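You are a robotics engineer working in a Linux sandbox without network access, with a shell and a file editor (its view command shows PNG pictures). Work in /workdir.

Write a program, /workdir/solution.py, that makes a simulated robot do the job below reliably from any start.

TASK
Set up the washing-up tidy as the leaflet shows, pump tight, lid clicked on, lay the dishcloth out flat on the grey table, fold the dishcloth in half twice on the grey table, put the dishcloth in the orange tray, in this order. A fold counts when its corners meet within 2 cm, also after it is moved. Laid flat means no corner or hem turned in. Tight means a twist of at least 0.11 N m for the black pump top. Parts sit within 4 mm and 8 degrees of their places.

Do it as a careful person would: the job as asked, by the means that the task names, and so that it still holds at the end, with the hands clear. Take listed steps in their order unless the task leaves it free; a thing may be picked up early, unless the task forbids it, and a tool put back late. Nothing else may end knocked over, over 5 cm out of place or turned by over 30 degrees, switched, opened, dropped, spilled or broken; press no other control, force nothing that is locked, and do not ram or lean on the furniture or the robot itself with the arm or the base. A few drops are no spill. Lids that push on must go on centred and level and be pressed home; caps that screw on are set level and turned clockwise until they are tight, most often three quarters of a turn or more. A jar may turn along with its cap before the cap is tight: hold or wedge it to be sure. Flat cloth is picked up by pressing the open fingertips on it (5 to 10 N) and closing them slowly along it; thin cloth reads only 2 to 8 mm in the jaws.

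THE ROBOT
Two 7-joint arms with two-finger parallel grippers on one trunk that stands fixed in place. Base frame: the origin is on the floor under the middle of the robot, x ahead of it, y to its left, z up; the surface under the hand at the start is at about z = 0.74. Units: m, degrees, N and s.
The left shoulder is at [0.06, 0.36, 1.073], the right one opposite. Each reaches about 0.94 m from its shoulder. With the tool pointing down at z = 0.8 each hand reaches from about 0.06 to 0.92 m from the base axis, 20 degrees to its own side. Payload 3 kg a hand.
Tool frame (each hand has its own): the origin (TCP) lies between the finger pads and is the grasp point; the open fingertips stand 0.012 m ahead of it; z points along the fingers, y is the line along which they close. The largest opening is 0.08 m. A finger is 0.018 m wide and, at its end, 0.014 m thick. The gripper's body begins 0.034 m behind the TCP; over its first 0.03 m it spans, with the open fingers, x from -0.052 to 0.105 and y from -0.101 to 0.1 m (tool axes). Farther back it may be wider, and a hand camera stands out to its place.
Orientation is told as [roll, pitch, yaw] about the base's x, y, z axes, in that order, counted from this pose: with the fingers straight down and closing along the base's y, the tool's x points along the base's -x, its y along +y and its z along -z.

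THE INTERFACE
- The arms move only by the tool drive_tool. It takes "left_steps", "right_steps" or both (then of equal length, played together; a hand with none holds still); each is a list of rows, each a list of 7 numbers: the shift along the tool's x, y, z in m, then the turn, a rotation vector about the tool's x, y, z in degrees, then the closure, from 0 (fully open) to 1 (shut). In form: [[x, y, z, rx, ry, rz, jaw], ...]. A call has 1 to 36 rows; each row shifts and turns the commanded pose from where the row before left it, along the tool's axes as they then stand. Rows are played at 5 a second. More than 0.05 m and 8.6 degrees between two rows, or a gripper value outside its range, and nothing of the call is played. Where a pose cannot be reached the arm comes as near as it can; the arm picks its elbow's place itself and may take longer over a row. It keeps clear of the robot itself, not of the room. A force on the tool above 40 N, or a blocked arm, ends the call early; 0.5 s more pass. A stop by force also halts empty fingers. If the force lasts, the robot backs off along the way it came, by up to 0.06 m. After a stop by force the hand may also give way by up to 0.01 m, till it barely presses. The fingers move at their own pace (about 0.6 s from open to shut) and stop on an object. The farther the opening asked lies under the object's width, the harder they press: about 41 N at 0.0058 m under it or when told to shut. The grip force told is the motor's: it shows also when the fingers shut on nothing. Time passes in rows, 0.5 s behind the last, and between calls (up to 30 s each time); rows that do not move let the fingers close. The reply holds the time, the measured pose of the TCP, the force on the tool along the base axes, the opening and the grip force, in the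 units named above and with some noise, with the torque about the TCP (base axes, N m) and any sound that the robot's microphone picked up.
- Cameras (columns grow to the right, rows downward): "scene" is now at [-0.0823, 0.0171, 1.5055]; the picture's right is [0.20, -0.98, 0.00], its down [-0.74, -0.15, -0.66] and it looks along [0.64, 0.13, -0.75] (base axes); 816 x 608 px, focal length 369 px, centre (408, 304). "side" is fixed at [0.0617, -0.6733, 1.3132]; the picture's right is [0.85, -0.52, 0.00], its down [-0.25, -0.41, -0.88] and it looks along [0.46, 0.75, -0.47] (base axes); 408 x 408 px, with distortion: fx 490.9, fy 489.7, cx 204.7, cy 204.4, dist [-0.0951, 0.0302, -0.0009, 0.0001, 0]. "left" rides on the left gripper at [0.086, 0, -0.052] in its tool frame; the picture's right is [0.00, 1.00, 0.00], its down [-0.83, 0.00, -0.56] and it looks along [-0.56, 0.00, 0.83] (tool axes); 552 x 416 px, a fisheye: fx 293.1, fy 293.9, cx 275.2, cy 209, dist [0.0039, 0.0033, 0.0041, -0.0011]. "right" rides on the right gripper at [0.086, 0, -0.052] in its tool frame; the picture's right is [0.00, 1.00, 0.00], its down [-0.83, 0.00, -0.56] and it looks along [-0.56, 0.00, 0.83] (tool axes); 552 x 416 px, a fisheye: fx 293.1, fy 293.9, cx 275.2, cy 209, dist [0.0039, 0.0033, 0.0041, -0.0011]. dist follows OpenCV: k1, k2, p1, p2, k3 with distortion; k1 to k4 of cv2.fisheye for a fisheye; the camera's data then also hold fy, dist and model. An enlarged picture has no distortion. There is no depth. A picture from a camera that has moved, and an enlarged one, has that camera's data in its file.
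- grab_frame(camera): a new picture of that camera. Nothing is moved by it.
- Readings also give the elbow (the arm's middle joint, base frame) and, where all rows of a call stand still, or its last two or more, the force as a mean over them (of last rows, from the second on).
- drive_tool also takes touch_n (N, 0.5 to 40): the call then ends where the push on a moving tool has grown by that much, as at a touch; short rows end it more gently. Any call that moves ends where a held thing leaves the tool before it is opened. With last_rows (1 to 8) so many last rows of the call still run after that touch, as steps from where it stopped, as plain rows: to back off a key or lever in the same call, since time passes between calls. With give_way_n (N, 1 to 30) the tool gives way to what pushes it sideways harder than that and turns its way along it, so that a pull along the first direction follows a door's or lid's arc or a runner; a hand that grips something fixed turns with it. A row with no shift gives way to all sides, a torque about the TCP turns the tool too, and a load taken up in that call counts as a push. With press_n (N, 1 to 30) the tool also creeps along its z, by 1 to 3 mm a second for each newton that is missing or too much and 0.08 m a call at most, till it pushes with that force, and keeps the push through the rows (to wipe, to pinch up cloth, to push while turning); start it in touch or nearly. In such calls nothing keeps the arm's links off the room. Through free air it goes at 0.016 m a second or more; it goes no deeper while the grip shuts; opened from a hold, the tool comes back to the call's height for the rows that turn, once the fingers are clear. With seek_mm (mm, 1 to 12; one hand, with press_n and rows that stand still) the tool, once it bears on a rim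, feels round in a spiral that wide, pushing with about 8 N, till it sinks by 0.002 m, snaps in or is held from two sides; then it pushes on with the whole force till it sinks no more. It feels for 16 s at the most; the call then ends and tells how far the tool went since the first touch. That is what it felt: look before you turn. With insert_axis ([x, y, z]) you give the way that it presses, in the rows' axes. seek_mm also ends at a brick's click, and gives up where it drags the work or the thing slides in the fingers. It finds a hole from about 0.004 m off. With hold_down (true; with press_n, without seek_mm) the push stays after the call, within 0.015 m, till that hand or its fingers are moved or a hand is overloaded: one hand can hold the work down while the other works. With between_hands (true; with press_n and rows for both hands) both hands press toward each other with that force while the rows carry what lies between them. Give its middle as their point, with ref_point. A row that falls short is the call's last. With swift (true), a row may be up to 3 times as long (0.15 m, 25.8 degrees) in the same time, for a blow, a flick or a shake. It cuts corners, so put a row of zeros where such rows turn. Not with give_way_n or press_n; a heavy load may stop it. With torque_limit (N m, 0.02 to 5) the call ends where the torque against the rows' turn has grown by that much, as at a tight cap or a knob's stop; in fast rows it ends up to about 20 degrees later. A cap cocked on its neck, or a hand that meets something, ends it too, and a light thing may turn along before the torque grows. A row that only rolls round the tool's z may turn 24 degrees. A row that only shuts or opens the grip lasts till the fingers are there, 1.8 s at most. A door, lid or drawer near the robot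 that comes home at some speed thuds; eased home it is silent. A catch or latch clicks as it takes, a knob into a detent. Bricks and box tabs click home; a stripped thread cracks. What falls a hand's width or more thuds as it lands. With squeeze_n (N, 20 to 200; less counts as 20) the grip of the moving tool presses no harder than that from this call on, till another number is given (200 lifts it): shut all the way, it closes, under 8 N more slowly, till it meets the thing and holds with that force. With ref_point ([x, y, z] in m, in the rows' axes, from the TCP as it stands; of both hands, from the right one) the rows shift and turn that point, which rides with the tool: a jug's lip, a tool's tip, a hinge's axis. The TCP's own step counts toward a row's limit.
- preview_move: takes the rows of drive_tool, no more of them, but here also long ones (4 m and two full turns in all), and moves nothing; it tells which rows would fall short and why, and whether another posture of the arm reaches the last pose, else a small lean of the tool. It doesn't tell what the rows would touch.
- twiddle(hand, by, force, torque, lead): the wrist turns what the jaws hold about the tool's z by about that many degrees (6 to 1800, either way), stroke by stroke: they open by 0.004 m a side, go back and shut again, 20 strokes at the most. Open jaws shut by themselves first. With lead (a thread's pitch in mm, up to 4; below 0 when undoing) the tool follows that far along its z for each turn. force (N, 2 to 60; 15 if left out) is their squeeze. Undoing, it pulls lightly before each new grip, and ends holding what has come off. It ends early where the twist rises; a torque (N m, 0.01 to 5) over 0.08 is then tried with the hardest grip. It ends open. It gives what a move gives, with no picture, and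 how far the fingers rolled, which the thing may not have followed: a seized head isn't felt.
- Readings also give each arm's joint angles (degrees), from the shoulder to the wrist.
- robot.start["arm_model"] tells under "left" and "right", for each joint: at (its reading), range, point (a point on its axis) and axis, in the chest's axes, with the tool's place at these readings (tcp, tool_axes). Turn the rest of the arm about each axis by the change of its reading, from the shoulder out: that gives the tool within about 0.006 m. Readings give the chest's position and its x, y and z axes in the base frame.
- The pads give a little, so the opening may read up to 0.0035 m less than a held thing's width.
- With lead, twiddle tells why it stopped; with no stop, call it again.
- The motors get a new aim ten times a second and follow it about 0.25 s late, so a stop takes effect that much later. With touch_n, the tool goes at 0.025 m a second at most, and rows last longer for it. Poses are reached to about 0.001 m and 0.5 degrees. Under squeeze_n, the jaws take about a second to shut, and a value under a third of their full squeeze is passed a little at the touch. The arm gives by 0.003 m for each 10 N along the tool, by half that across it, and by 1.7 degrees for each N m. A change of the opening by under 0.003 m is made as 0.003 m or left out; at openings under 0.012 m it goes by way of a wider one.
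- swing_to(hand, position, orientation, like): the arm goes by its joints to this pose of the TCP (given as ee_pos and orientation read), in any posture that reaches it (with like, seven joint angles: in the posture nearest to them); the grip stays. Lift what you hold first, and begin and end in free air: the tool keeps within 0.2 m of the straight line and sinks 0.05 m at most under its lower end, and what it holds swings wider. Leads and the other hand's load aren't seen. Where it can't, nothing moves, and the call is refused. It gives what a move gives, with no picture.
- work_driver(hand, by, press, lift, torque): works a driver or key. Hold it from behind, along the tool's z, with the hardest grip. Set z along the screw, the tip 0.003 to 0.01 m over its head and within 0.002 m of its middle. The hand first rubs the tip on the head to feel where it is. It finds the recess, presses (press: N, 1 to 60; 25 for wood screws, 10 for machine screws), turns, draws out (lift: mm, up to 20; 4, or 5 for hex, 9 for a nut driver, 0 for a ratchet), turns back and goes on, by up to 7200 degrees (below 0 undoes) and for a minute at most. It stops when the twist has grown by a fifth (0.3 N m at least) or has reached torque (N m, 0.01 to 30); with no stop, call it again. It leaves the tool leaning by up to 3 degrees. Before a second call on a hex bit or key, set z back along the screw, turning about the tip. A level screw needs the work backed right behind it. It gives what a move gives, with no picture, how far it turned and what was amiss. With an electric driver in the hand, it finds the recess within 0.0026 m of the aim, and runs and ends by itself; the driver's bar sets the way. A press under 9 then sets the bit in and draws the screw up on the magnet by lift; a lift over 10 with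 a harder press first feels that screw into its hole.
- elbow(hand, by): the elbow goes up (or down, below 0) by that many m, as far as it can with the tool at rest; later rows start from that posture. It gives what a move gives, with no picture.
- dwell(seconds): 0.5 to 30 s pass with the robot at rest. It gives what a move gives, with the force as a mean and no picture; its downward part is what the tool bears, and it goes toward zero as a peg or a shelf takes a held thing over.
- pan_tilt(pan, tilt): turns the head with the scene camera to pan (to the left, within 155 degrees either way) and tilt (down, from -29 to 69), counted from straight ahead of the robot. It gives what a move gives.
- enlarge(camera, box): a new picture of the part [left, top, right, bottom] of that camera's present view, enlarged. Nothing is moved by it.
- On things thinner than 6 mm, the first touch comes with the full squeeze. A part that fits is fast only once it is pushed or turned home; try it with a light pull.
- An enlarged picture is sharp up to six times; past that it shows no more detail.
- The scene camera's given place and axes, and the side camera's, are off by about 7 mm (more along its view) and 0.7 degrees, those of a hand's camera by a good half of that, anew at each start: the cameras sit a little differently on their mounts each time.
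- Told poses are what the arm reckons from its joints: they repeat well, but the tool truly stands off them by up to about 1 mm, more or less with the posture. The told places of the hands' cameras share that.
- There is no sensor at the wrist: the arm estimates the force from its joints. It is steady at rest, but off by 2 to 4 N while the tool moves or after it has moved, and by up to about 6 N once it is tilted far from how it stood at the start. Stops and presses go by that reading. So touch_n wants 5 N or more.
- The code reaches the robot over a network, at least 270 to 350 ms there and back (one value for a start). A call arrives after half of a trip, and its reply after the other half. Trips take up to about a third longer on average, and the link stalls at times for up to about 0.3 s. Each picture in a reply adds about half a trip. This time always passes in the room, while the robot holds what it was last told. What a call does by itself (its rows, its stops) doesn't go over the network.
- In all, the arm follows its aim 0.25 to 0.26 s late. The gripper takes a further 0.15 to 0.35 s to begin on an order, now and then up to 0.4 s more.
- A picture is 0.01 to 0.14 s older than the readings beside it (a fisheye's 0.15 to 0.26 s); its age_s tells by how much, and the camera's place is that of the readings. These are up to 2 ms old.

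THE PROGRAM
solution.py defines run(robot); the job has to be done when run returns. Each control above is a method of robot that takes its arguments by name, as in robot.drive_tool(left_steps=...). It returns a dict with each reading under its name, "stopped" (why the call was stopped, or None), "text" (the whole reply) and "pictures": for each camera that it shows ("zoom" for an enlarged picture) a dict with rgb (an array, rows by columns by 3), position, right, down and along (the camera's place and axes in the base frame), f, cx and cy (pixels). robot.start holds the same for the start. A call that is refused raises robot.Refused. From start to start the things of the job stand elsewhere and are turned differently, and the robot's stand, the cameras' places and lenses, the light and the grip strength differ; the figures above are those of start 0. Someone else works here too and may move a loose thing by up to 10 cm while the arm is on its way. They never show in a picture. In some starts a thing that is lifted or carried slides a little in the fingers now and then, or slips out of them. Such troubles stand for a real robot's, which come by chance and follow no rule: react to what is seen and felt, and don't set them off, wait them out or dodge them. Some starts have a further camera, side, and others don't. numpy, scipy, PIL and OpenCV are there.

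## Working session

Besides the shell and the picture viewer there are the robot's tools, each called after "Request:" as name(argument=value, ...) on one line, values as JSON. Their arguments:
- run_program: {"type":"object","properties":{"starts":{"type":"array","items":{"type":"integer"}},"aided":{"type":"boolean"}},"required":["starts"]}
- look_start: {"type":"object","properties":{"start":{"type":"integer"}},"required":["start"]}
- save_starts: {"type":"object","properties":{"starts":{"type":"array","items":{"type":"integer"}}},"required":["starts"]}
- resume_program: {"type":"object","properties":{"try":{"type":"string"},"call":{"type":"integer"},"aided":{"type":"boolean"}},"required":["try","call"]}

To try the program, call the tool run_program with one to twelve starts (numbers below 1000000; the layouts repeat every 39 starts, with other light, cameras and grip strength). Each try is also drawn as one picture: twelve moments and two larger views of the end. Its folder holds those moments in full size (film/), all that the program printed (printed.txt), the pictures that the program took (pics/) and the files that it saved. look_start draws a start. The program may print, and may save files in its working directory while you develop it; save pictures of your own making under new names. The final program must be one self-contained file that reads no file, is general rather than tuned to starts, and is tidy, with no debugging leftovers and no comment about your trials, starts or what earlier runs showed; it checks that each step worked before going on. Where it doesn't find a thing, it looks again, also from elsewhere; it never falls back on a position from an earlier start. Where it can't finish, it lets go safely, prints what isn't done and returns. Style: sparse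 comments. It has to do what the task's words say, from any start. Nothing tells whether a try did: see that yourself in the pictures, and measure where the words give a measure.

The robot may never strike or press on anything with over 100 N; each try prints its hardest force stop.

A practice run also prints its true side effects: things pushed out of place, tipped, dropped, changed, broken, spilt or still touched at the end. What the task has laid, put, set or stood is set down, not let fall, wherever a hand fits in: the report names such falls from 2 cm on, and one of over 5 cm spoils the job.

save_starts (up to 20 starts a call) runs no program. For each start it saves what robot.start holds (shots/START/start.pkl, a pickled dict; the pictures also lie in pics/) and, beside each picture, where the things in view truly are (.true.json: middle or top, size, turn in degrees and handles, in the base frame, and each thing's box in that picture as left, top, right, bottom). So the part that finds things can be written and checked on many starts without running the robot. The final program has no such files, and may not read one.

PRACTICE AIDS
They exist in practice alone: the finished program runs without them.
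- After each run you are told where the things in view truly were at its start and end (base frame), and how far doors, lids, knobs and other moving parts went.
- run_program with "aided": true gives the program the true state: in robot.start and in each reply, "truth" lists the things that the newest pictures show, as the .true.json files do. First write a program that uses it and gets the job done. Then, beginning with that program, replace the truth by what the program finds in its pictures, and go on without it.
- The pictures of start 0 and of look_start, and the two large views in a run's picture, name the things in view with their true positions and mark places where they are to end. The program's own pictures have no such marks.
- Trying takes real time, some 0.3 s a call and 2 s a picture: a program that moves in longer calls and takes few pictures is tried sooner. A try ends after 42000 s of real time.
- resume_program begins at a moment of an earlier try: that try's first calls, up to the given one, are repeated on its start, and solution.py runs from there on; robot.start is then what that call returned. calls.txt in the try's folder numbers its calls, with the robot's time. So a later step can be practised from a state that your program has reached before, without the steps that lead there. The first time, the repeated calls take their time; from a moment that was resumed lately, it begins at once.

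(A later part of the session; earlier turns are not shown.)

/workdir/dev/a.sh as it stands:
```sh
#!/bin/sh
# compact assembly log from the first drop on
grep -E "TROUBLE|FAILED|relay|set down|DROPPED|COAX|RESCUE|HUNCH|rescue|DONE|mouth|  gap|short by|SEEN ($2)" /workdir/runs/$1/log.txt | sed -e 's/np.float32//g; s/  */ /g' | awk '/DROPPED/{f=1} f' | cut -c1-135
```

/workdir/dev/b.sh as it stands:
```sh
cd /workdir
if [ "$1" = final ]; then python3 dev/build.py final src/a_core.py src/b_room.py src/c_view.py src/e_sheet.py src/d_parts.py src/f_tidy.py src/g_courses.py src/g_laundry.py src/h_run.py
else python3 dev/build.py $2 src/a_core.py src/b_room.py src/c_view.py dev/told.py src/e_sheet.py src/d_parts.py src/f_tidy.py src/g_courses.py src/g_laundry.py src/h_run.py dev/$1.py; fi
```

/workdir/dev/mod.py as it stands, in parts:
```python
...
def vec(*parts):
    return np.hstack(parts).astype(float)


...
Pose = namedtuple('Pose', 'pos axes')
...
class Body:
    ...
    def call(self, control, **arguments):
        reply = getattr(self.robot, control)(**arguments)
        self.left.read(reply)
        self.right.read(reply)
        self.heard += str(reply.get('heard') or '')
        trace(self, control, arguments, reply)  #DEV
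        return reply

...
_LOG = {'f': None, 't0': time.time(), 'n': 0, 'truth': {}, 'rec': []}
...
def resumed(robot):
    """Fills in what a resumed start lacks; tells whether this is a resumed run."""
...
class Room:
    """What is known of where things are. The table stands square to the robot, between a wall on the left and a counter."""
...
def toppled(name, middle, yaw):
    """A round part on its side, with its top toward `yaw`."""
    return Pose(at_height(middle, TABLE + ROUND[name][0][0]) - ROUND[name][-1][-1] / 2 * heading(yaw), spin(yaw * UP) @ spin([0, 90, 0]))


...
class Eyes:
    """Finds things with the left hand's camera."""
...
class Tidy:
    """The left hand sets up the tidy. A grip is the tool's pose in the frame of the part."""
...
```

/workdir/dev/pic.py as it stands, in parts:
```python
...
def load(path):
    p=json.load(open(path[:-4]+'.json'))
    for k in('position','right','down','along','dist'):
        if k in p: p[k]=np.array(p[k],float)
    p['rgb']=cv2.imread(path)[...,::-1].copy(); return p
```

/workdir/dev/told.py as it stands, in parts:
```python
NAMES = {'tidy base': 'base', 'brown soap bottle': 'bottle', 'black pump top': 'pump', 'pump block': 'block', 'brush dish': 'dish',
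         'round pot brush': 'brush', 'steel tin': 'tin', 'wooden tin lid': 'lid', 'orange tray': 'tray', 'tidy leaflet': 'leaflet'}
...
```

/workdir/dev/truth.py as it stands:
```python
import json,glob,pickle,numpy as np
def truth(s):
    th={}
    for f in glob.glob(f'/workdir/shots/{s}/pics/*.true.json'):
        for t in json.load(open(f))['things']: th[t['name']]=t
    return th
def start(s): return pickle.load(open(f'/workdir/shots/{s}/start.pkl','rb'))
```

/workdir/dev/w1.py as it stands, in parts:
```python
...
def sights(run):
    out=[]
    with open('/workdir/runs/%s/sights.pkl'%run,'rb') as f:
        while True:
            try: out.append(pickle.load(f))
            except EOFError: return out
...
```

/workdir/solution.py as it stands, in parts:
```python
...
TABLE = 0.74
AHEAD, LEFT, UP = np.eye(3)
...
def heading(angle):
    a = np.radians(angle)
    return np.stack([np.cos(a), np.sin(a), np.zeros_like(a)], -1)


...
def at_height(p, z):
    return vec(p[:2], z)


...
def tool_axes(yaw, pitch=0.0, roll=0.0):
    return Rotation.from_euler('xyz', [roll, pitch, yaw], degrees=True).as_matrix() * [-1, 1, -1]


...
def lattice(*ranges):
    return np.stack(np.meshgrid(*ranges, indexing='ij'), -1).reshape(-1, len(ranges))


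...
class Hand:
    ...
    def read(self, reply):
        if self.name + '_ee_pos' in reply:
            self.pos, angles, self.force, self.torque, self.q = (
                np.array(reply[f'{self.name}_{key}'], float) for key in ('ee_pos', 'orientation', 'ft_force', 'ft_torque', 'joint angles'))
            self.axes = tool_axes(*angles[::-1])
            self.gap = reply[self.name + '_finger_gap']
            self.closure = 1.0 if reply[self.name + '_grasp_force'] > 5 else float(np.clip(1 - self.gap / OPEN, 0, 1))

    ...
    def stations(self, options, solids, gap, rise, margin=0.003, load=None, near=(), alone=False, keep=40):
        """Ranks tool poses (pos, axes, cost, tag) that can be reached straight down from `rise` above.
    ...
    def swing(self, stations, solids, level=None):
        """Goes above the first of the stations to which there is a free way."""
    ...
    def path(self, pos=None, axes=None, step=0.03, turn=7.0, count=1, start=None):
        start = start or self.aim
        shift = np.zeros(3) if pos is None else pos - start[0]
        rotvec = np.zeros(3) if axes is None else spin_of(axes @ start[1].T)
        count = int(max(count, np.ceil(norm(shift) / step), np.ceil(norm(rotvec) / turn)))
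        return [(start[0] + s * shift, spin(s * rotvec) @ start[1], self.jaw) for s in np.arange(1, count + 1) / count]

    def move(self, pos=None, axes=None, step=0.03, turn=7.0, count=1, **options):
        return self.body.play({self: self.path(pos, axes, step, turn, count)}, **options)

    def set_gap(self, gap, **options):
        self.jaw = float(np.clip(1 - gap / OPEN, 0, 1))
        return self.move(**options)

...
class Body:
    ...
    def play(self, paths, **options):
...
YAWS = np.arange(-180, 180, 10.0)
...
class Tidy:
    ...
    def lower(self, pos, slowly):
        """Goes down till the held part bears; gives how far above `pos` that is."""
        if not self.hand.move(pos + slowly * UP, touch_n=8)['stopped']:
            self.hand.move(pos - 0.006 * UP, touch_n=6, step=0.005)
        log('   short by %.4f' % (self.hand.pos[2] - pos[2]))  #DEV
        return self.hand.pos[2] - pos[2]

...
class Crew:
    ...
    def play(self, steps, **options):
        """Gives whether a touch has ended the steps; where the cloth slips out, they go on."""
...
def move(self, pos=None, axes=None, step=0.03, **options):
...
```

```bash
cd /workdir; cat dev/told.py | head -50; cat > dev/r_roll.py <<'E'
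def restore(robot, src, n):
    resumed(robot)
    K = []
    with open('/workdir/runs/%s/sights.pkl' % src, 'rb') as f:
        with suppress(EOFError):
            while True: K.append(pickle.load(f))
    K = [k for k in K if k['n'] <= n]
    body, room = Body(robot), Room()
    eyes = Eyes(body, room); k = K[-1]
    eyes.mount, eyes.grey, room.things, (room.front, room.wall), room.fitted = k['mount'], k['grey'], {a: Pose(*b) for a, b in k['things'].items()}, k['edges'], k['fitted']
    return body, room, eyes
def run(robot):
    body, room, eyes = restore(robot, '048_start4073', 33)
    hand = body.left; tidy = Tidy(body, room, eyes); name = 'bottle'
    room.things[name] = toppled(name, vec(0.5786, 0.5089, 0), 11)
    def where():
        body.call('grab_frame', camera='scene')
        t = next(v for k, v in _LOG['truth'].items() if NAMES.get(k, k) == name)
        return t
    print(where())
E
python3 - <<'E'
import pickle
K=[]
with open('/workdir/runs/048_start4073/sights.pkl','rb') as f:
    try:
        while True: K.append(pickle.load(f))
    except EOFError: pass
k=[k for k in K if k['n']<=33][-1]
print(k['truth']['bottle']); print({a:b[0].round(3) for a,b in k['things'].items()}, k['edges'])
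E
```

```text
NAMES = {'tidy base': 'base', 'brown soap bottle': 'bottle', 'black pump top': 'pump', 'pump block': 'block', 'brush dish': 'dish',
         'round pot brush': 'brush', 'steel tin': 'tin', 'wooden tin lid': 'lid', 'orange tray': 'tray', 'tidy leaflet': 'leaflet'}


def told(name, pose, fit, guess=None):
    t = {NAMES.get(k): v for k, v in _LOG['truth'].items()}.get('base' if 'well' in name else name)
    s = '   SEEN %s fit %.2f at %s yaw %.0f' % (name, fit, pose.pos.round(4), bearing(pose.axes[:, 0 if pose.axes[2, 2] > 0.7 else 2]))
    if guess is not None: s += ' moved %s' % ((pose.pos - guess.pos)[:2] * 1000).round(1)
    if t:
        c = np.array(t['centre'])
        if 'well' in name: c = c + WELLS[name.split()[0]][0] * heading(t['yaw'])
        p = on(pose, (0.0085, 0, 0.045)) if name == 'pump' else pose.pos
        s += ' err %s true yaw %.0f tilt %.0f foot %.3f' % (((p - c)[:2] * 1000).round(1), t['yaw'], t['tilt'], t['foot_top_z'][0])
    log(s)


def true_cloth():
    c = _LOG['truth'].get('dishcloth')
    return (np.array(c['own_corners']), c['lies_open'], c['top_z']) if c else (np.zeros((4, 3)), 0, 0)


def told_cloth(outline):
    C, op, top = true_cloth()
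    _LOG['pic'] = _LOG.get('pic', 0) + 1
    D = norm(C[:, None] - C) * 1000
    log('CLOTH %d share %.2f open %.2f top %.0f' % (_LOG['pic'], outline.share, op, 1000 * (top - TABLE)), ' '.join('(%3.0f %4.0f %2.0f)' % tuple(q) for q in 1000 * (C - TABLE * UP)),
        '| %.0f %.0f %.0f %.0f max %.0f' % (D[0, 1], D[1, 2], D[2, 3], D[3, 0], D.max()), '' if outline.whole else 'CUT')
    if 'runs' not in os.getcwd(): return
    im = np.clip(outline.image[..., ::-1] * 1.3, 0, 255).astype(np.uint8).copy()
    px = lambda p: (int((outline.grid[0, 0, 1] - p[1]) * 1000), int((outline.grid[0, 0, 0] - p[0]) * 1000))
    if op:
        for i, c in enumerate(C): cv2.circle(im, px(c), 2, (0, 0, 255), -1); cv2.putText(im, str(i), px(c), 0, 0.6, (0, 255, 255))
    _LOG['im'], _LOG['px'] = im, px
    mark()


def mark(*points, text=''):
    if 'im' not in _LOG: return
    for p in points: cv2.circle(_LOG['im'], _LOG['px'](p), 9, (255, 0, 255), 2)
    if text: _LOG['line'] = (_LOG['pic'], _LOG['line'][1] + 1 if _LOG.get('line', (0,))[0] == _LOG['pic'] else 0); cv2.putText(_LOG['im'], text, (80, 520 - 26 * _LOG['line'][1]), 0, 0.8, (0, 255, 255), 2)
    cv2.imwrite('top%02d.jpg' % _LOG['pic'], _LOG['im'][70:530, 70:530])


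def told_offer(quad, count, goal):
    C = true_cloth()[0]
    near = [C[norm((C - q)[:, :2]).argmin()] for q in quad[:count]]
    log('   offer off', np.round((quad[:count, 0] - goal[0]) * 1000, 1), 'y %.0f' % (1000 * (quad[:count, 1].mean() - goal[1])), 'true - seen', [np.round((c - q) * 1000).tolist() for c, q in zip(near, quad)])
{'name': 'brown soap bottle', 'centre': [0.577, 0.513, 0.765], 'size': [0.05, 0.05, 0.098], 'yaw': -79.0, 'tilt': 90, 'foot_top_z': [0.732, 0.798]}
{'base': array([0.68 , 0.396, 0.74 ]), 'dish': array([0.318, 0.277, 0.74 ]), 'tin': array([0.394, 0.103, 0.74 ]), 'lid': array([0.649, 0.222, 0.74 ]), 'block': array([0.558, 0.357, 0.74 ]), 'brush': array([0.445, 0.362, 0.74 ]), 'pump': array([0.437, 0.195, 0.757]), 'tray': array([ 0.549, -0.167,  0.74 ])} (np.float64(0.2915), np.float64(0.549))
```

```bash
cd /workdir; python3 - <<'E'
s=open('dev/r_roll.py').read()
s=s[:s.index("    print(where())")]+'''    first = True
    for behind, length, step, deeper in [(0.004, 0.016, 0.004, 0.0), (0.004, 0.016, 0.008, 0.0), (0.004, 0.016, 0.016, 0.0), (0.008, 0.026, 0.005, 0.0), (0.008, 0.026, 0.013, 0.0), (0.008, 0.026, 0.026, 0.0),
                                         (0.0, 0.012, 0.012, 0.0), (0.0, 0.02, 0.02, 0.0), (0.008, 0.02, 0.02, -0.001), (0.008, 0.03, 0.03, -0.001), (0.012, 0.03, 0.01, 0.0), (0.012, 0.04, 0.02, 0.0)]:
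        t = where(); c = np.array(t['centre']); yaw = t['yaw'] + 90
        pose = room.things[name] = toppled(name, c, yaw)
        way = heading(yaw + 90); way = way * -np.sign(way[1]) * (1 if c[1] > 0.47 else -1)
        crest, solids, options = at_height(c, TABLE + 0.05), room.solids(name), []
        for y, pitch in lattice(YAWS[::2], (0, 15, -15, 30, -30, 45, -45, 60, -60)):
            axes = tool_axes(y, pitch)
            low = 0.012 * axes[:, 2] - 0.009 * np.sign(axes[2, 0]) * axes[:, 0] * (pitch != 0)
            options.append((crest - low - behind * way, axes, abs(pitch) / 15, pitch))
        hand.set_gap(0)
        station = hand.swing(hand.stations(options, solids, 0, 0.06), room.solids())
        short = tidy.lower(station.pos - 0.012 * UP, 0.025)
        t1 = np.array(where()['centre'])
        way_rows = hand.path(hand.pos - deeper * UP); way_rows += hand.path(way_rows[-1][0] + length * way, step=step, start=way_rows[-1])
        way_rows += hand.path(way_rows[-1][0] + step * way + 0.012 * UP, step=0.05, start=way_rows[-1]); way_rows += hand.path(way_rows[-1][0] + 0.02 * UP, start=way_rows[-1])
        body.play({hand: way_rows}); t2 = np.array(where()['centre'])
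        body.call('dwell', seconds=2); t3 = np.array(where()['centre'])
        print('behind %.3f len %.3f step %.3f deeper %.3f pitch %d short %.4f: y %.3f touch %.0f stroke %.0f later %.0f yaw %.0f' % (behind, length, step, deeper, station.tag, short, c[1], 1000 * (t1 - c) @ way, 1000 * (t2 - c) @ way, 1000 * (t3 - c) @ way, yaw))
        hand.move(at_height(hand.pos, TABLE + 0.14))
'''
open('dev/r_roll.py','w').write(s)
E
sh dev/b.sh r_roll; python3 -c "import ast;ast.parse(open('solution.py').read())"
```

```text
(no output)
```

Request:
resume_program(try="048_start4073", call=33, aided=true)

```text
start 4073: the program ran to its end; ended at 272 s after 132 calls; force stops 0; side effects: none; picture: runs/049_start4073/film.png
truly, at the start (base frame, m): tidy base middle [0.679, 0.396, 0.751], turned 104.0 degrees; brown soap bottle middle [0.528, 0.462, 0.789], turned -7.0 degrees; brush dish middle [0.318, 0.277, 0.754], turned -31.0 degrees; steel tin middle [0.395, 0.103, 0.777], turned -40.0 degrees; round pot brush middle [0.444, 0.362, 0.772], turned 146.0 degrees; black pump top middle [0.482, 0.205, 0.754], turned 92.0 degrees; wooden tin lid middle [0.649, 0.223, 0.748], turned -105.0 degrees; dishcloth middle [0.573, 0.032, 0.757], its own corners [[0.546, 0.046, 0.741], [0.51, -0.003, 0.765], [0.583, -0.063, 0.742], [0.655, 0.14, 0.744]], 30% lying open; grey table top [0.648, 0.09, 0.74], turned -90.0 degrees; tray top [0.549, -0.167, 0.744], turned -94.0 degrees; pump block middle [0.557, 0.357, 0.768], turned -89.0 degrees; orange tray middle [0.549, -0.167, 0.751], turned -94.0 degrees
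truly, at the end (base frame, m): tidy base middle [0.685, 0.392, 0.751], turned 103.0 degrees; brown soap bottle middle [0.58, 0.488, 0.765], turned -60.0 degrees; brush dish middle [0.318, 0.277, 0.754], turned -31.0 degrees; steel tin middle [0.395, 0.103, 0.777], turned -40.0 degrees; round pot brush middle [0.444, 0.362, 0.772], turned 146.0 degrees; black pump top middle [0.482, 0.205, 0.754], turned 92.0 degrees; wooden tin lid middle [0.649, 0.223, 0.748], turned -105.0 degrees; dishcloth middle [0.573, 0.032, 0.757], its own corners [[0.546, 0.046, 0.741], [0.51, -0.003, 0.765], [0.583, -0.063, 0.742], [0.655, 0.14, 0.744]], 30% lying open; grey table top [0.648, 0.09, 0.74], turned -90.0 degrees; tray top [0.549, -0.167, 0.744], turned -94.0 degrees; pump block middle [0.557, 0.357, 0.768], turned -89.0 degrees; tidy leaflet middle [0.878, 0.274, 0.873], turned -93.0 degrees; drip stand insert middle [0.774, -0.635, 0.937], turned -90.0 degrees; drip stand middle [0.779, -0.635, 0.926], turned -90.0 degrees
behind 0.004 len 0.016 step 0.004 deeper 0.000 pitch -30 short 0.0101: y 0.513 touch 8 stroke 15 later 15 yaw 11
behind 0.004 len 0.016 step 0.008 deeper 0.000 pitch -30 short 0.0109: y 0.498 touch 0 stroke 5 later 5 yaw 12
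behind 0.004 len 0.016 step 0.016 deeper 0.000 pitch -15 short 0.0112: y 0.493 touch 0 stroke 1 later 1 yaw 16
behind 0.008 len 0.026 step 0.005 deeper 0.000 pitch -15 short 0.0112: y 0.492 touch 0 stroke 1 later 1 yaw 17
behind 0.008 len 0.026 step 0.013 deeper 0.000 pitch -15 short 0.0113: y 0.491 touch -1 stroke 0 later 0 yaw 18
behind 0.008 len 0.026 step 0.026 deeper 0.000 pitch -15 short 0.0114: y 0.491 touch 0 stroke 0 later 0 yaw 18
behind 0.000 len 0.012 step 0.012 deeper 0.000 pitch -15 short 0.0116: y 0.491 touch 0 stroke 1 later 1 yaw 20
behind 0.000 len 0.020 step 0.020 deeper 0.000 pitch -15 short 0.0114: y 0.490 touch 0 stroke 0 later 0 yaw 19
behind 0.008 len 0.020 step 0.020 deeper -0.001 pitch -15 short 0.0114: y 0.490 touch 0 stroke 0 later 0 yaw 19
behind 0.008 len 0.030 step 0.030 deeper -0.001 pitch -15 short 0.0108: y 0.490 touch 1 stroke 1 later 1 yaw 19
behind 0.012 len 0.030 step 0.010 deeper 0.000 pitch -15 short 0.0109: y 0.489 touch -1 stroke 1 later 1 yaw 20
behind 0.012 len 0.040 step 0.020 deeper 0.000 pitch -15 short 0.0109: y 0.488 touch 0 stroke -1 later -1 yaw 23
```

```bash
cd /workdir; python3 - <<'E'
s=open('dev/r_roll.py').read()
s=s.replace("in [(0.004, 0.016, 0.004, 0.0),","in [(0, 0.085, 0.004, 0.001), (0.004, 0.016, 0.004, 0.0),")
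s=s.replace("        crest, solids","        if first: way, first = -heading(yaw), False\n        crest, solids")
s=s.replace("(1 if c[1] > 0.47 else -1)","sense")
s=s.replace("        way = heading(yaw + 90);","        sense = -1 if c[1] < 0.46 else 1 if c[1] > 0.49 else sense\n        way = heading(yaw + 90);")
open('dev/r_roll.py','w').write(s)
E
sh dev/b.sh r_roll; python3 -c "import ast;ast.parse(open('solution.py').read())"
```

```text
(no output)
```

Request:
resume_program(try="048_start4073", call=33, aided=true)

```text
start 4073: the program ran to its end; ended at 293 s after 144 calls; force stops 1, the hardest at 40 N; side effects: none; picture: runs/050_start4073/film.png
truly, at the start (base frame, m): tidy base middle [0.679, 0.396, 0.751], turned 104.0 degrees; brown soap bottle middle [0.528, 0.462, 0.789], turned -7.0 degrees; brush dish middle [0.318, 0.277, 0.754], turned -31.0 degrees; steel tin middle [0.395, 0.103, 0.777], turned -40.0 degrees; round pot brush middle [0.444, 0.362, 0.772], turned 146.0 degrees; black pump top middle [0.482, 0.205, 0.754], turned 92.0 degrees; wooden tin lid middle [0.649, 0.223, 0.748], turned -105.0 degrees; dishcloth middle [0.573, 0.032, 0.757], its own corners [[0.546, 0.046, 0.741], [0.51, -0.003, 0.765], [0.583, -0.063, 0.742], [0.655, 0.14, 0.744]], 30% lying open; grey table top [0.648, 0.09, 0.74], turned -90.0 degrees; tray top [0.549, -0.167, 0.744], turned -94.0 degrees; pump block middle [0.557, 0.357, 0.768], turned -89.0 degrees; orange tray middle [0.549, -0.167, 0.751], turned -94.0 degrees
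truly, at the end (base frame, m): tidy base middle [0.679, 0.396, 0.751], turned 104.0 degrees; brown soap bottle middle [0.51, 0.487, 0.765], turned -79.0 degrees; brush dish middle [0.318, 0.277, 0.754], turned -31.0 degrees; steel tin middle [0.395, 0.103, 0.777], turned -40.0 degrees; round pot brush middle [0.444, 0.362, 0.772], turned 146.0 degrees; black pump top middle [0.482, 0.205, 0.754], turned 92.0 degrees; wooden tin lid middle [0.649, 0.223, 0.748], turned -105.0 degrees; dishcloth middle [0.573, 0.032, 0.757], its own corners [[0.546, 0.046, 0.741], [0.51, -0.003, 0.765], [0.583, -0.063, 0.742], [0.655, 0.14, 0.744]], 30% lying open; grey table top [0.648, 0.09, 0.74], turned -90.0 degrees; tray top [0.549, -0.167, 0.744], turned -94.0 degrees; pump block middle [0.557, 0.357, 0.768], turned -89.0 degrees; tidy leaflet middle [0.878, 0.274, 0.873], turned -93.0 degrees; drip stand insert middle [0.774, -0.635, 0.937], turned -90.0 degrees; drip stand middle [0.779, -0.635, 0.926], turned -90.0 degrees
behind 0.000 len 0.085 step 0.004 deeper 0.001 pitch -30 short 0.0118: y 0.513 touch 0 stroke 80 later 80 yaw 11
behind 0.004 len 0.016 step 0.004 deeper 0.000 pitch -15 short 0.0109: y 0.495 touch 0 stroke 7 later 7 yaw 15
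behind 0.004 len 0.016 step 0.008 deeper 0.000 pitch -15 short 0.0117: y 0.488 touch 0 stroke 16 later 16 yaw 15
behind 0.004 len 0.016 step 0.016 deeper 0.000 pitch 0 short 0.0123: y 0.472 touch -1 stroke 12 later 12 yaw 15
behind 0.008 len 0.026 step 0.005 deeper 0.000 pitch 0 short 0.0120: y 0.461 touch -3 stroke -3 later -3 yaw 15
behind 0.008 len 0.026 step 0.013 deeper 0.000 pitch 0 short 0.0112: y 0.464 touch 0 stroke 23 later 23 yaw 10
behind 0.008 len 0.026 step 0.026 deeper 0.000 pitch 0 short 0.0119: y 0.442 touch 5 stroke 5 later 5 yaw 11
behind 0.000 len 0.012 step 0.012 deeper 0.000 pitch 0 short 0.0115: y 0.447 touch -0 stroke -0 later -0 yaw 10
behind 0.000 len 0.020 step 0.020 deeper 0.000 pitch 0 short 0.0113: y 0.447 touch 0 stroke 0 later 0 yaw 10
behind 0.008 len 0.020 step 0.020 deeper -0.001 pitch 0 short 0.0115: y 0.447 touch 0 stroke 0 later 0 yaw 10
behind 0.008 len 0.030 step 0.030 deeper -0.001 pitch 0 short 0.0114: y 0.447 touch -0 stroke -0 later -0 yaw 10
behind 0.012 len 0.030 step 0.010 deeper 0.000 pitch 0 short 0.0112: y 0.447 touch 0 stroke 15 later 15 yaw 10
behind 0.012 len 0.040 step 0.020 deeper 0.000 pitch 0 short 0.0115: y 0.462 touch 1 stroke 25 later 25 yaw 11
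```

```bash
cd /workdir; grep -E "drive" runs/050_start4073/log.txt | awk '{print}' | sed -E 's/ o\[[^]]*\]//; s/ T\[[^]]*\]//; s/g0.0000//' | cut -c1-170 | grep -v "drive\[1\]" | head -60
```

```text
  #4 t100.6 drive[2] {'touch_n': 8} L[0.5763,0.5146,0.8174] F[0.8,-1.6,0.7]   
  #5 t102.4 drive[7] {'touch_n': 6} L[0.577,0.5146,0.8047] F[0.9,-1.2,2.6]  STOP:row 5 (left hand): touch 
  #7 t108.8 drive[25]  L[0.4884,0.4967,0.8344] F[-0.2,-0.3,1.3]   
  #11 t113.7 drive[2]  L[0.4875,0.4962,0.8789] F[0.0,-1.4,0.5]   
  #15 t120.1 drive[2] {'touch_n': 8} L[0.4967,0.5044,0.8169] F[0.7,-0.9,1.2]   
  #16 t121.9 drive[7] {'touch_n': 6} L[0.4966,0.5039,0.8028] F[0.3,-0.8,0.4]  STOP:row 5 (left hand): touch 
  #18 t124.6 drive[7]  L[0.5012,0.4854,0.8343] F[0.5,-0.6,0.7]   
  #22 t129.6 drive[2]  L[0.5012,0.4868,0.8797] F[-0.4,-0.6,0.7]   
  #26 t134.9 drive[2] {'touch_n': 8} L[0.498,0.4975,0.8172] F[0.2,-0.5,1.2]   
  #27 t136.7 drive[7] {'touch_n': 6} L[0.4985,0.4971,0.8036] F[1.0,-0.9,2.2]  STOP:row 5 (left hand): touch 
  #29 t138.9 drive[5]  L[0.504,0.4745,0.8352] F[0.7,-1.4,1.5]   
  #33 t143.9 drive[2]  L[0.5034,0.4755,0.8804] F[0.9,-1.0,1.0]   
  #38 t151.7 drive[2] {'touch_n': 8} L[0.5029,0.4758,0.8151] F[0.3,-0.4,1.3]   
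  #39 t153.5 drive[7] {'touch_n': 6} L[0.5035,0.4756,0.8023] F[1.7,-0.3,1.0]  STOP:row 5 (left hand): touch 
  #41 t155.6 drive[4]  L[0.5107,0.4448,0.8337] F[0.7,-1.0,-0.6]   
  #45 t160.6 drive[2]  L[0.5101,0.4448,0.8792] F[-0.3,-0.2,0.1]   
  #49 t165.9 drive[2] {'touch_n': 8} L[0.5058,0.4681,0.8148] F[0.3,0.2,0.2]   
  #50 t167.8 drive[7] {'touch_n': 6} L[0.5061,0.4688,0.802] F[-0.4,-0.3,0.3]  STOP:row 5 (left hand): touch 
  #52 t170.9 drive[9]  L[0.5137,0.4386,0.834] F[0.0,-0.6,1.5]   
  #56 t175.7 drive[2]  L[0.5136,0.4385,0.8795] F[0.0,-0.5,-0.4]   
  #60 t181.1 drive[2] {'touch_n': 8} L[0.5079,0.4723,0.8144] F[1.4,-1.4,1.3]   
  #61 t183.0 drive[7] {'touch_n': 6} L[0.5078,0.4723,0.8012] F[0.3,-1.1,1.0]  STOP:row 5 (left hand): touch 
  #63 t185.4 drive[5]  L[0.5146,0.4333,0.8335] F[0.2,-1.2,0.3]   
  #67 t190.5 drive[2]  L[0.5137,0.4326,0.8802] F[-0.7,0.1,1.5]   
  #71 t195.9 drive[2] {'touch_n': 8} L[0.5155,0.4344,0.815] F[0.8,-1.5,0.3]   
  #72 t197.7 drive[7] {'touch_n': 6} L[0.5147,0.4347,0.8019] F[1.0,-0.6,0.9]  STOP:row 5 (left hand): touch 
  #74 t200.1 drive[5]  L[0.5056,0.4851,0.834] F[1.0,0.4,0.3]   
  #78 t205.1 drive[2]  L[0.5061,0.485,0.8799] F[0.5,-1.4,-0.9]   
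  #82 t210.5 drive[2] {'touch_n': 8} L[0.5129,0.4469,0.815] F[0.3,-1.1,1.3]   
  #83 t212.3 drive[7] {'touch_n': 6} L[0.5126,0.447,0.8015] F[0.2,-0.6,1.2]  STOP:row 5 (left hand): touch 
  #85 t214.4 drive[4]  L[0.5085,0.4715,0.8332] F[1.4,-0.5,0.8]   
  #89 t219.3 drive[2]  L[0.5093,0.471,0.8799] F[1.3,0.4,1.1]   
  #93 t224.8 drive[2] {'touch_n': 8} L[0.5143,0.4473,0.815] F[0.5,-0.9,0.7]   
  #94 t226.6 drive[7] {'touch_n': 6} L[0.5142,0.4472,0.8013] F[-2.0,-0.4,8.9]  STOP:row 5 (left hand): touch 
  #96 t228.7 drive[4]  L[0.5066,0.4869,0.8324] F[0.6,-0.7,1.4]   
  #100 t233.6 drive[2]  L[0.5064,0.4864,0.8797] F[-0.2,-1.5,0.1]   
  #104 t239.1 drive[2] {'touch_n': 8} L[0.5157,0.4391,0.8145] F[1.0,-1.1,0.1]   
  #105 t240.9 drive[7] {'touch_n': 6} L[0.5157,0.4389,0.8015] F[0.9,0.5,1.3]  STOP:row 5 (left hand): touch 
  #107 t243.2 drive[4]  L[0.5086,0.479,0.8346] F[1.1,-0.7,1.0]   
  #111 t248.1 drive[2]  L[0.5081,0.4787,0.8804] F[-0.1,0.4,-0.2]   
  #115 t253.6 drive[2] {'touch_n': 8} L[0.5152,0.4388,0.8149] F[0.9,-0.6,0.2]   
  #116 t255.3 drive[7] {'touch_n': 6} L[0.5149,0.4391,0.8014] F[-0.7,-0.3,0.8]  STOP:row 5 (left hand): touch 
  #118 t257.6 drive[5]  L[0.5047,0.4958,0.8327] F[2.0,-9.1,-4.4]   
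  #122 t262.6 drive[2]  L[0.5049,0.4956,0.8799] F[1.1,-2.7,-1.2]   
  #126 t268.1 drive[2] {'touch_n': 8} L[0.5172,0.4353,0.8149] F[0.8,-1.2,1.1]   
  #127 t270.0 drive[7] {'touch_n': 6} L[0.5168,0.4353,0.8012] F[0.1,-0.3,0.6]  STOP:row 5 (left hand): touch 
  #129 t272.7 drive[7]  L[0.51,0.4752,0.8331] F[1.2,-0.4,-0.6]   
  #133 t277.6 drive[2]  L[0.5099,0.475,0.8798] F[1.2,-0.3,-0.1]   
  #137 t283.0 drive[2] {'touch_n': 8} L[0.515,0.4505,0.8145] F[0.6,0.1,0.8]   
  #138 t284.8 drive[7] {'touch_n': 6} L[0.5153,0.4503,0.8015] F[0.2,0.3,0.0]  STOP:row 5 (left hand): touch 
  #140 t287.3 drive[6]  L[0.5051,0.4961,0.8046] F[2.6,-2.4,0.8]  STOP:row 6 (left hand): the force on the tool passed its limit at 40 N (the readings are from after the s
  #144 t292.4 drive[3]  L[0.5054,0.4959,0.8799] F[0.7,0.0,-0.5]   {'stops so far': '1, the hardest at 40 N'}
```

```bash
cd /workdir; cat dev/p10.py; cat dev/fake.py | head -50; sh dev/a.sh 048_start4056 bottle | head -12 | cut -c1-200; sh dev/a.sh 048_start4071 pump | head -30 | cut -c1-200
```

```text
from p1 import *
mod.trace=lambda *a:None
for n in (0,3,8):
    f=Fake(n); body=Body(f); room=layout(n); job=Tidy(body,room,None)
    class F2(Fake): pass
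    rep=f.reply
    def reply():
        r=rep()
        if f.gap['left']<0.001: r['left_finger_gap']=0.03
        return r
    f.reply=reply
    body.right.park(room.solids()); body.left.park(room.solids())
    b=room.things['base']
    for name,mid,yaw in (('brush',on(b,(0.07,0.03,0)),30),('tin',vec(room.front+0.2,room.wall-0.05,0),10),('tin',vec(room.front+0.2,room.wall-0.05,0),90),('bottle',vec(room.front+0.05,0.36,0),50)):
        keep=room.things[name]; room.things[name]=toppled(name,mid,yaw); t0=time.time(); print(n,name); job.rescue(name); room.things[name]=keep; print('   %.1f s'%(time.time()-t0))
"""Kinematic stand-in for the robot: only for catching coding errors and timing plans."""
import sys; sys.path.insert(0,'/workdir/dev')
import numpy as np, mod
from mod import *
from truth import truth, start
class Fake:
    class Refused(Exception): pass
    def __init__(s,n):
        s.start=dict(start(n)); s.T=truth(n); s.start['truth']=list(s.T.values()); s.b=Body(s); s.t=0; s.first=True
        s.q={h.name:h.q for h in (s.b.left,s.b.right)}; s.gap={'left':0.08,'right':0.08}
    def reply(s):
        r={'t':s.t,'stopped':None,'text':'','pictures':s.start['pictures']}
        for h in (s.b.left,s.b.right):
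            p,a=h.chain.pose(s.q[h.name]); n=h.name
            r.update({n+'_ee_pos':p.round(4).tolist(),n+'_orientation':Rotation.from_matrix(a*[-1,1,-1]).as_euler('xyz',degrees=True).round(1).tolist(),n+'_ft_force':[0,0,0],n+'_ft_torque':[0,0,0],n+'_joint angles':s.q[n].round(1).tolist(),n+'_finger_gap':s.gap[n],n+'_grasp_force':0})
        return r
    def swing_to(s,hand,position,orientation,like): s.q[hand]=np.array(like); s.t+=2; return s.reply()
    def drive_tool(s,left_steps=None,right_steps=None,**kw):
        for h,rows in ((s.b.left,left_steps),(s.b.right,right_steps)):
            if not rows: continue
            p,a=h.chain.pose(s.q[h.name])
            for r in rows:
                assert norm(np.array(r[:3]))<0.0501 and (norm(np.array(r[3:6]))<8.6 or abs(r[5])<24.01),r
                p=p+a@r[:3]; a=a@spin(r[3:6]); s.q[h.name]=h.chain.approach(s.q[h.name],p,a,3); s.gap[h.name]=0.08*(1-r[6])
        s.t+=0.8+0.2*len(left_steps or right_steps); return s.reply()
    def __getattr__(s,n): return lambda **kw: s.reply()
DROPPED bottle in lift [0.5276 0.5035 0.9325]
TROUBLE dropped bottle
 SEEN bottle fit 1.03 at [0.5523 0.5537 0.765 ] yaw 11 err [-48.7 -14.3] true yaw -81 tilt 90 foot 0.735
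 rescue failed there is no free way for the left arm
TROUBLE the bottle cannot be reached
 SEEN bottle fit 1.06 at [0.5526 0.554 0.765 ] yaw 10 err [-48.4 -14. ] true yaw -81 tilt 90 foot 0.735
 rescue failed there is no free way for the left arm
TROUBLE the bottle cannot be reached
 SEEN bottle fit 1.04 at [0.5528 0.5541 0.765 ] yaw 10 err [-48.2 -13.9] true yaw -81 tilt 90 foot 0.735
 rescue failed there is no free way for the left arm
 SEEN bottle fit 1.04 at [0.5526 0.5535 0.765 ] yaw 11 err [-48.4 -14.5] true yaw -81 tilt 90 foot 0.735
 rescue failed there is no free way for the left arm
DROPPED bottle in swing [0.6691 0.2852 0.934 ]
TROUBLE dropped bottle
 SEEN pump fit 1.77 at [0.539 0.3671 0.746 ] yaw -160 err [-1. 2.3] true yaw -72 tilt 0 foot 0.746
COAX bottle [0.7281 0.3834 0.79 ] [-0. -0.06 0. ] -2.8
 short by 0.0110
TROUBLE the bottle cannot be reached
 SEEN pump fit 1.75 at [0.5389 0.3669 0.746 ] yaw -161 err [-1.1 2.1] true yaw -72 tilt 0 foot 0.746
COAX bottle [0.7341 0.3268 0.79 ] [-0.0155 -0.058 0. ] -2.7
 short by 0.0105
TROUBLE the bottle cannot be reached
 SEEN pump fit 1.73 at [0.5393 0.3673 0.746 ] yaw -160 err [-0.7 2.4] true yaw -72 tilt 0 foot 0.746
COAX bottle [0.7216 0.2691 0.79 ] [-0.0424 -0.0424 0. ] -4.8
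 short by 0.0106
TROUBLE the bottle cannot be reached
 SEEN pump fit 1.75 at [0.5391 0.3669 0.746 ] yaw -161 err [-0.9 2.1] true yaw -72 tilt 0 foot 0.746
 gap 0.0485
PLAN relay 0.05
PLAN set down [0.4524 0.1221 0.7689] 2.6
 short by 0.0059
 SEEN pump fit 1.75 at [0.5392 0.3672 0.746 ] yaw -160 err [-0.8 2.4] true yaw -72 tilt 0 foot 0.746
 gap 0.049
PLAN set down [0.4855 0.14 0.809 ] 1.2
 short by 0.0006
 SEEN pump fit 1.76 at [0.5397 0.3673 0.746 ] yaw -161 err [-0.4 2.5] true yaw -72 tilt 0 foot 0.746
 gap 0.048
 short by 0.0002
 SEEN pump fit 1.51 at [0.5409 0.365 0.746 ] yaw -163 moved [ 1.2 -2.3] err [0.7 0.5] true yaw -72 tilt 0 foot 0.746
 gap 0.033
DROPPED pump in swing [0.6024 0.359 0.932 ]
TROUBLE dropped pump
```

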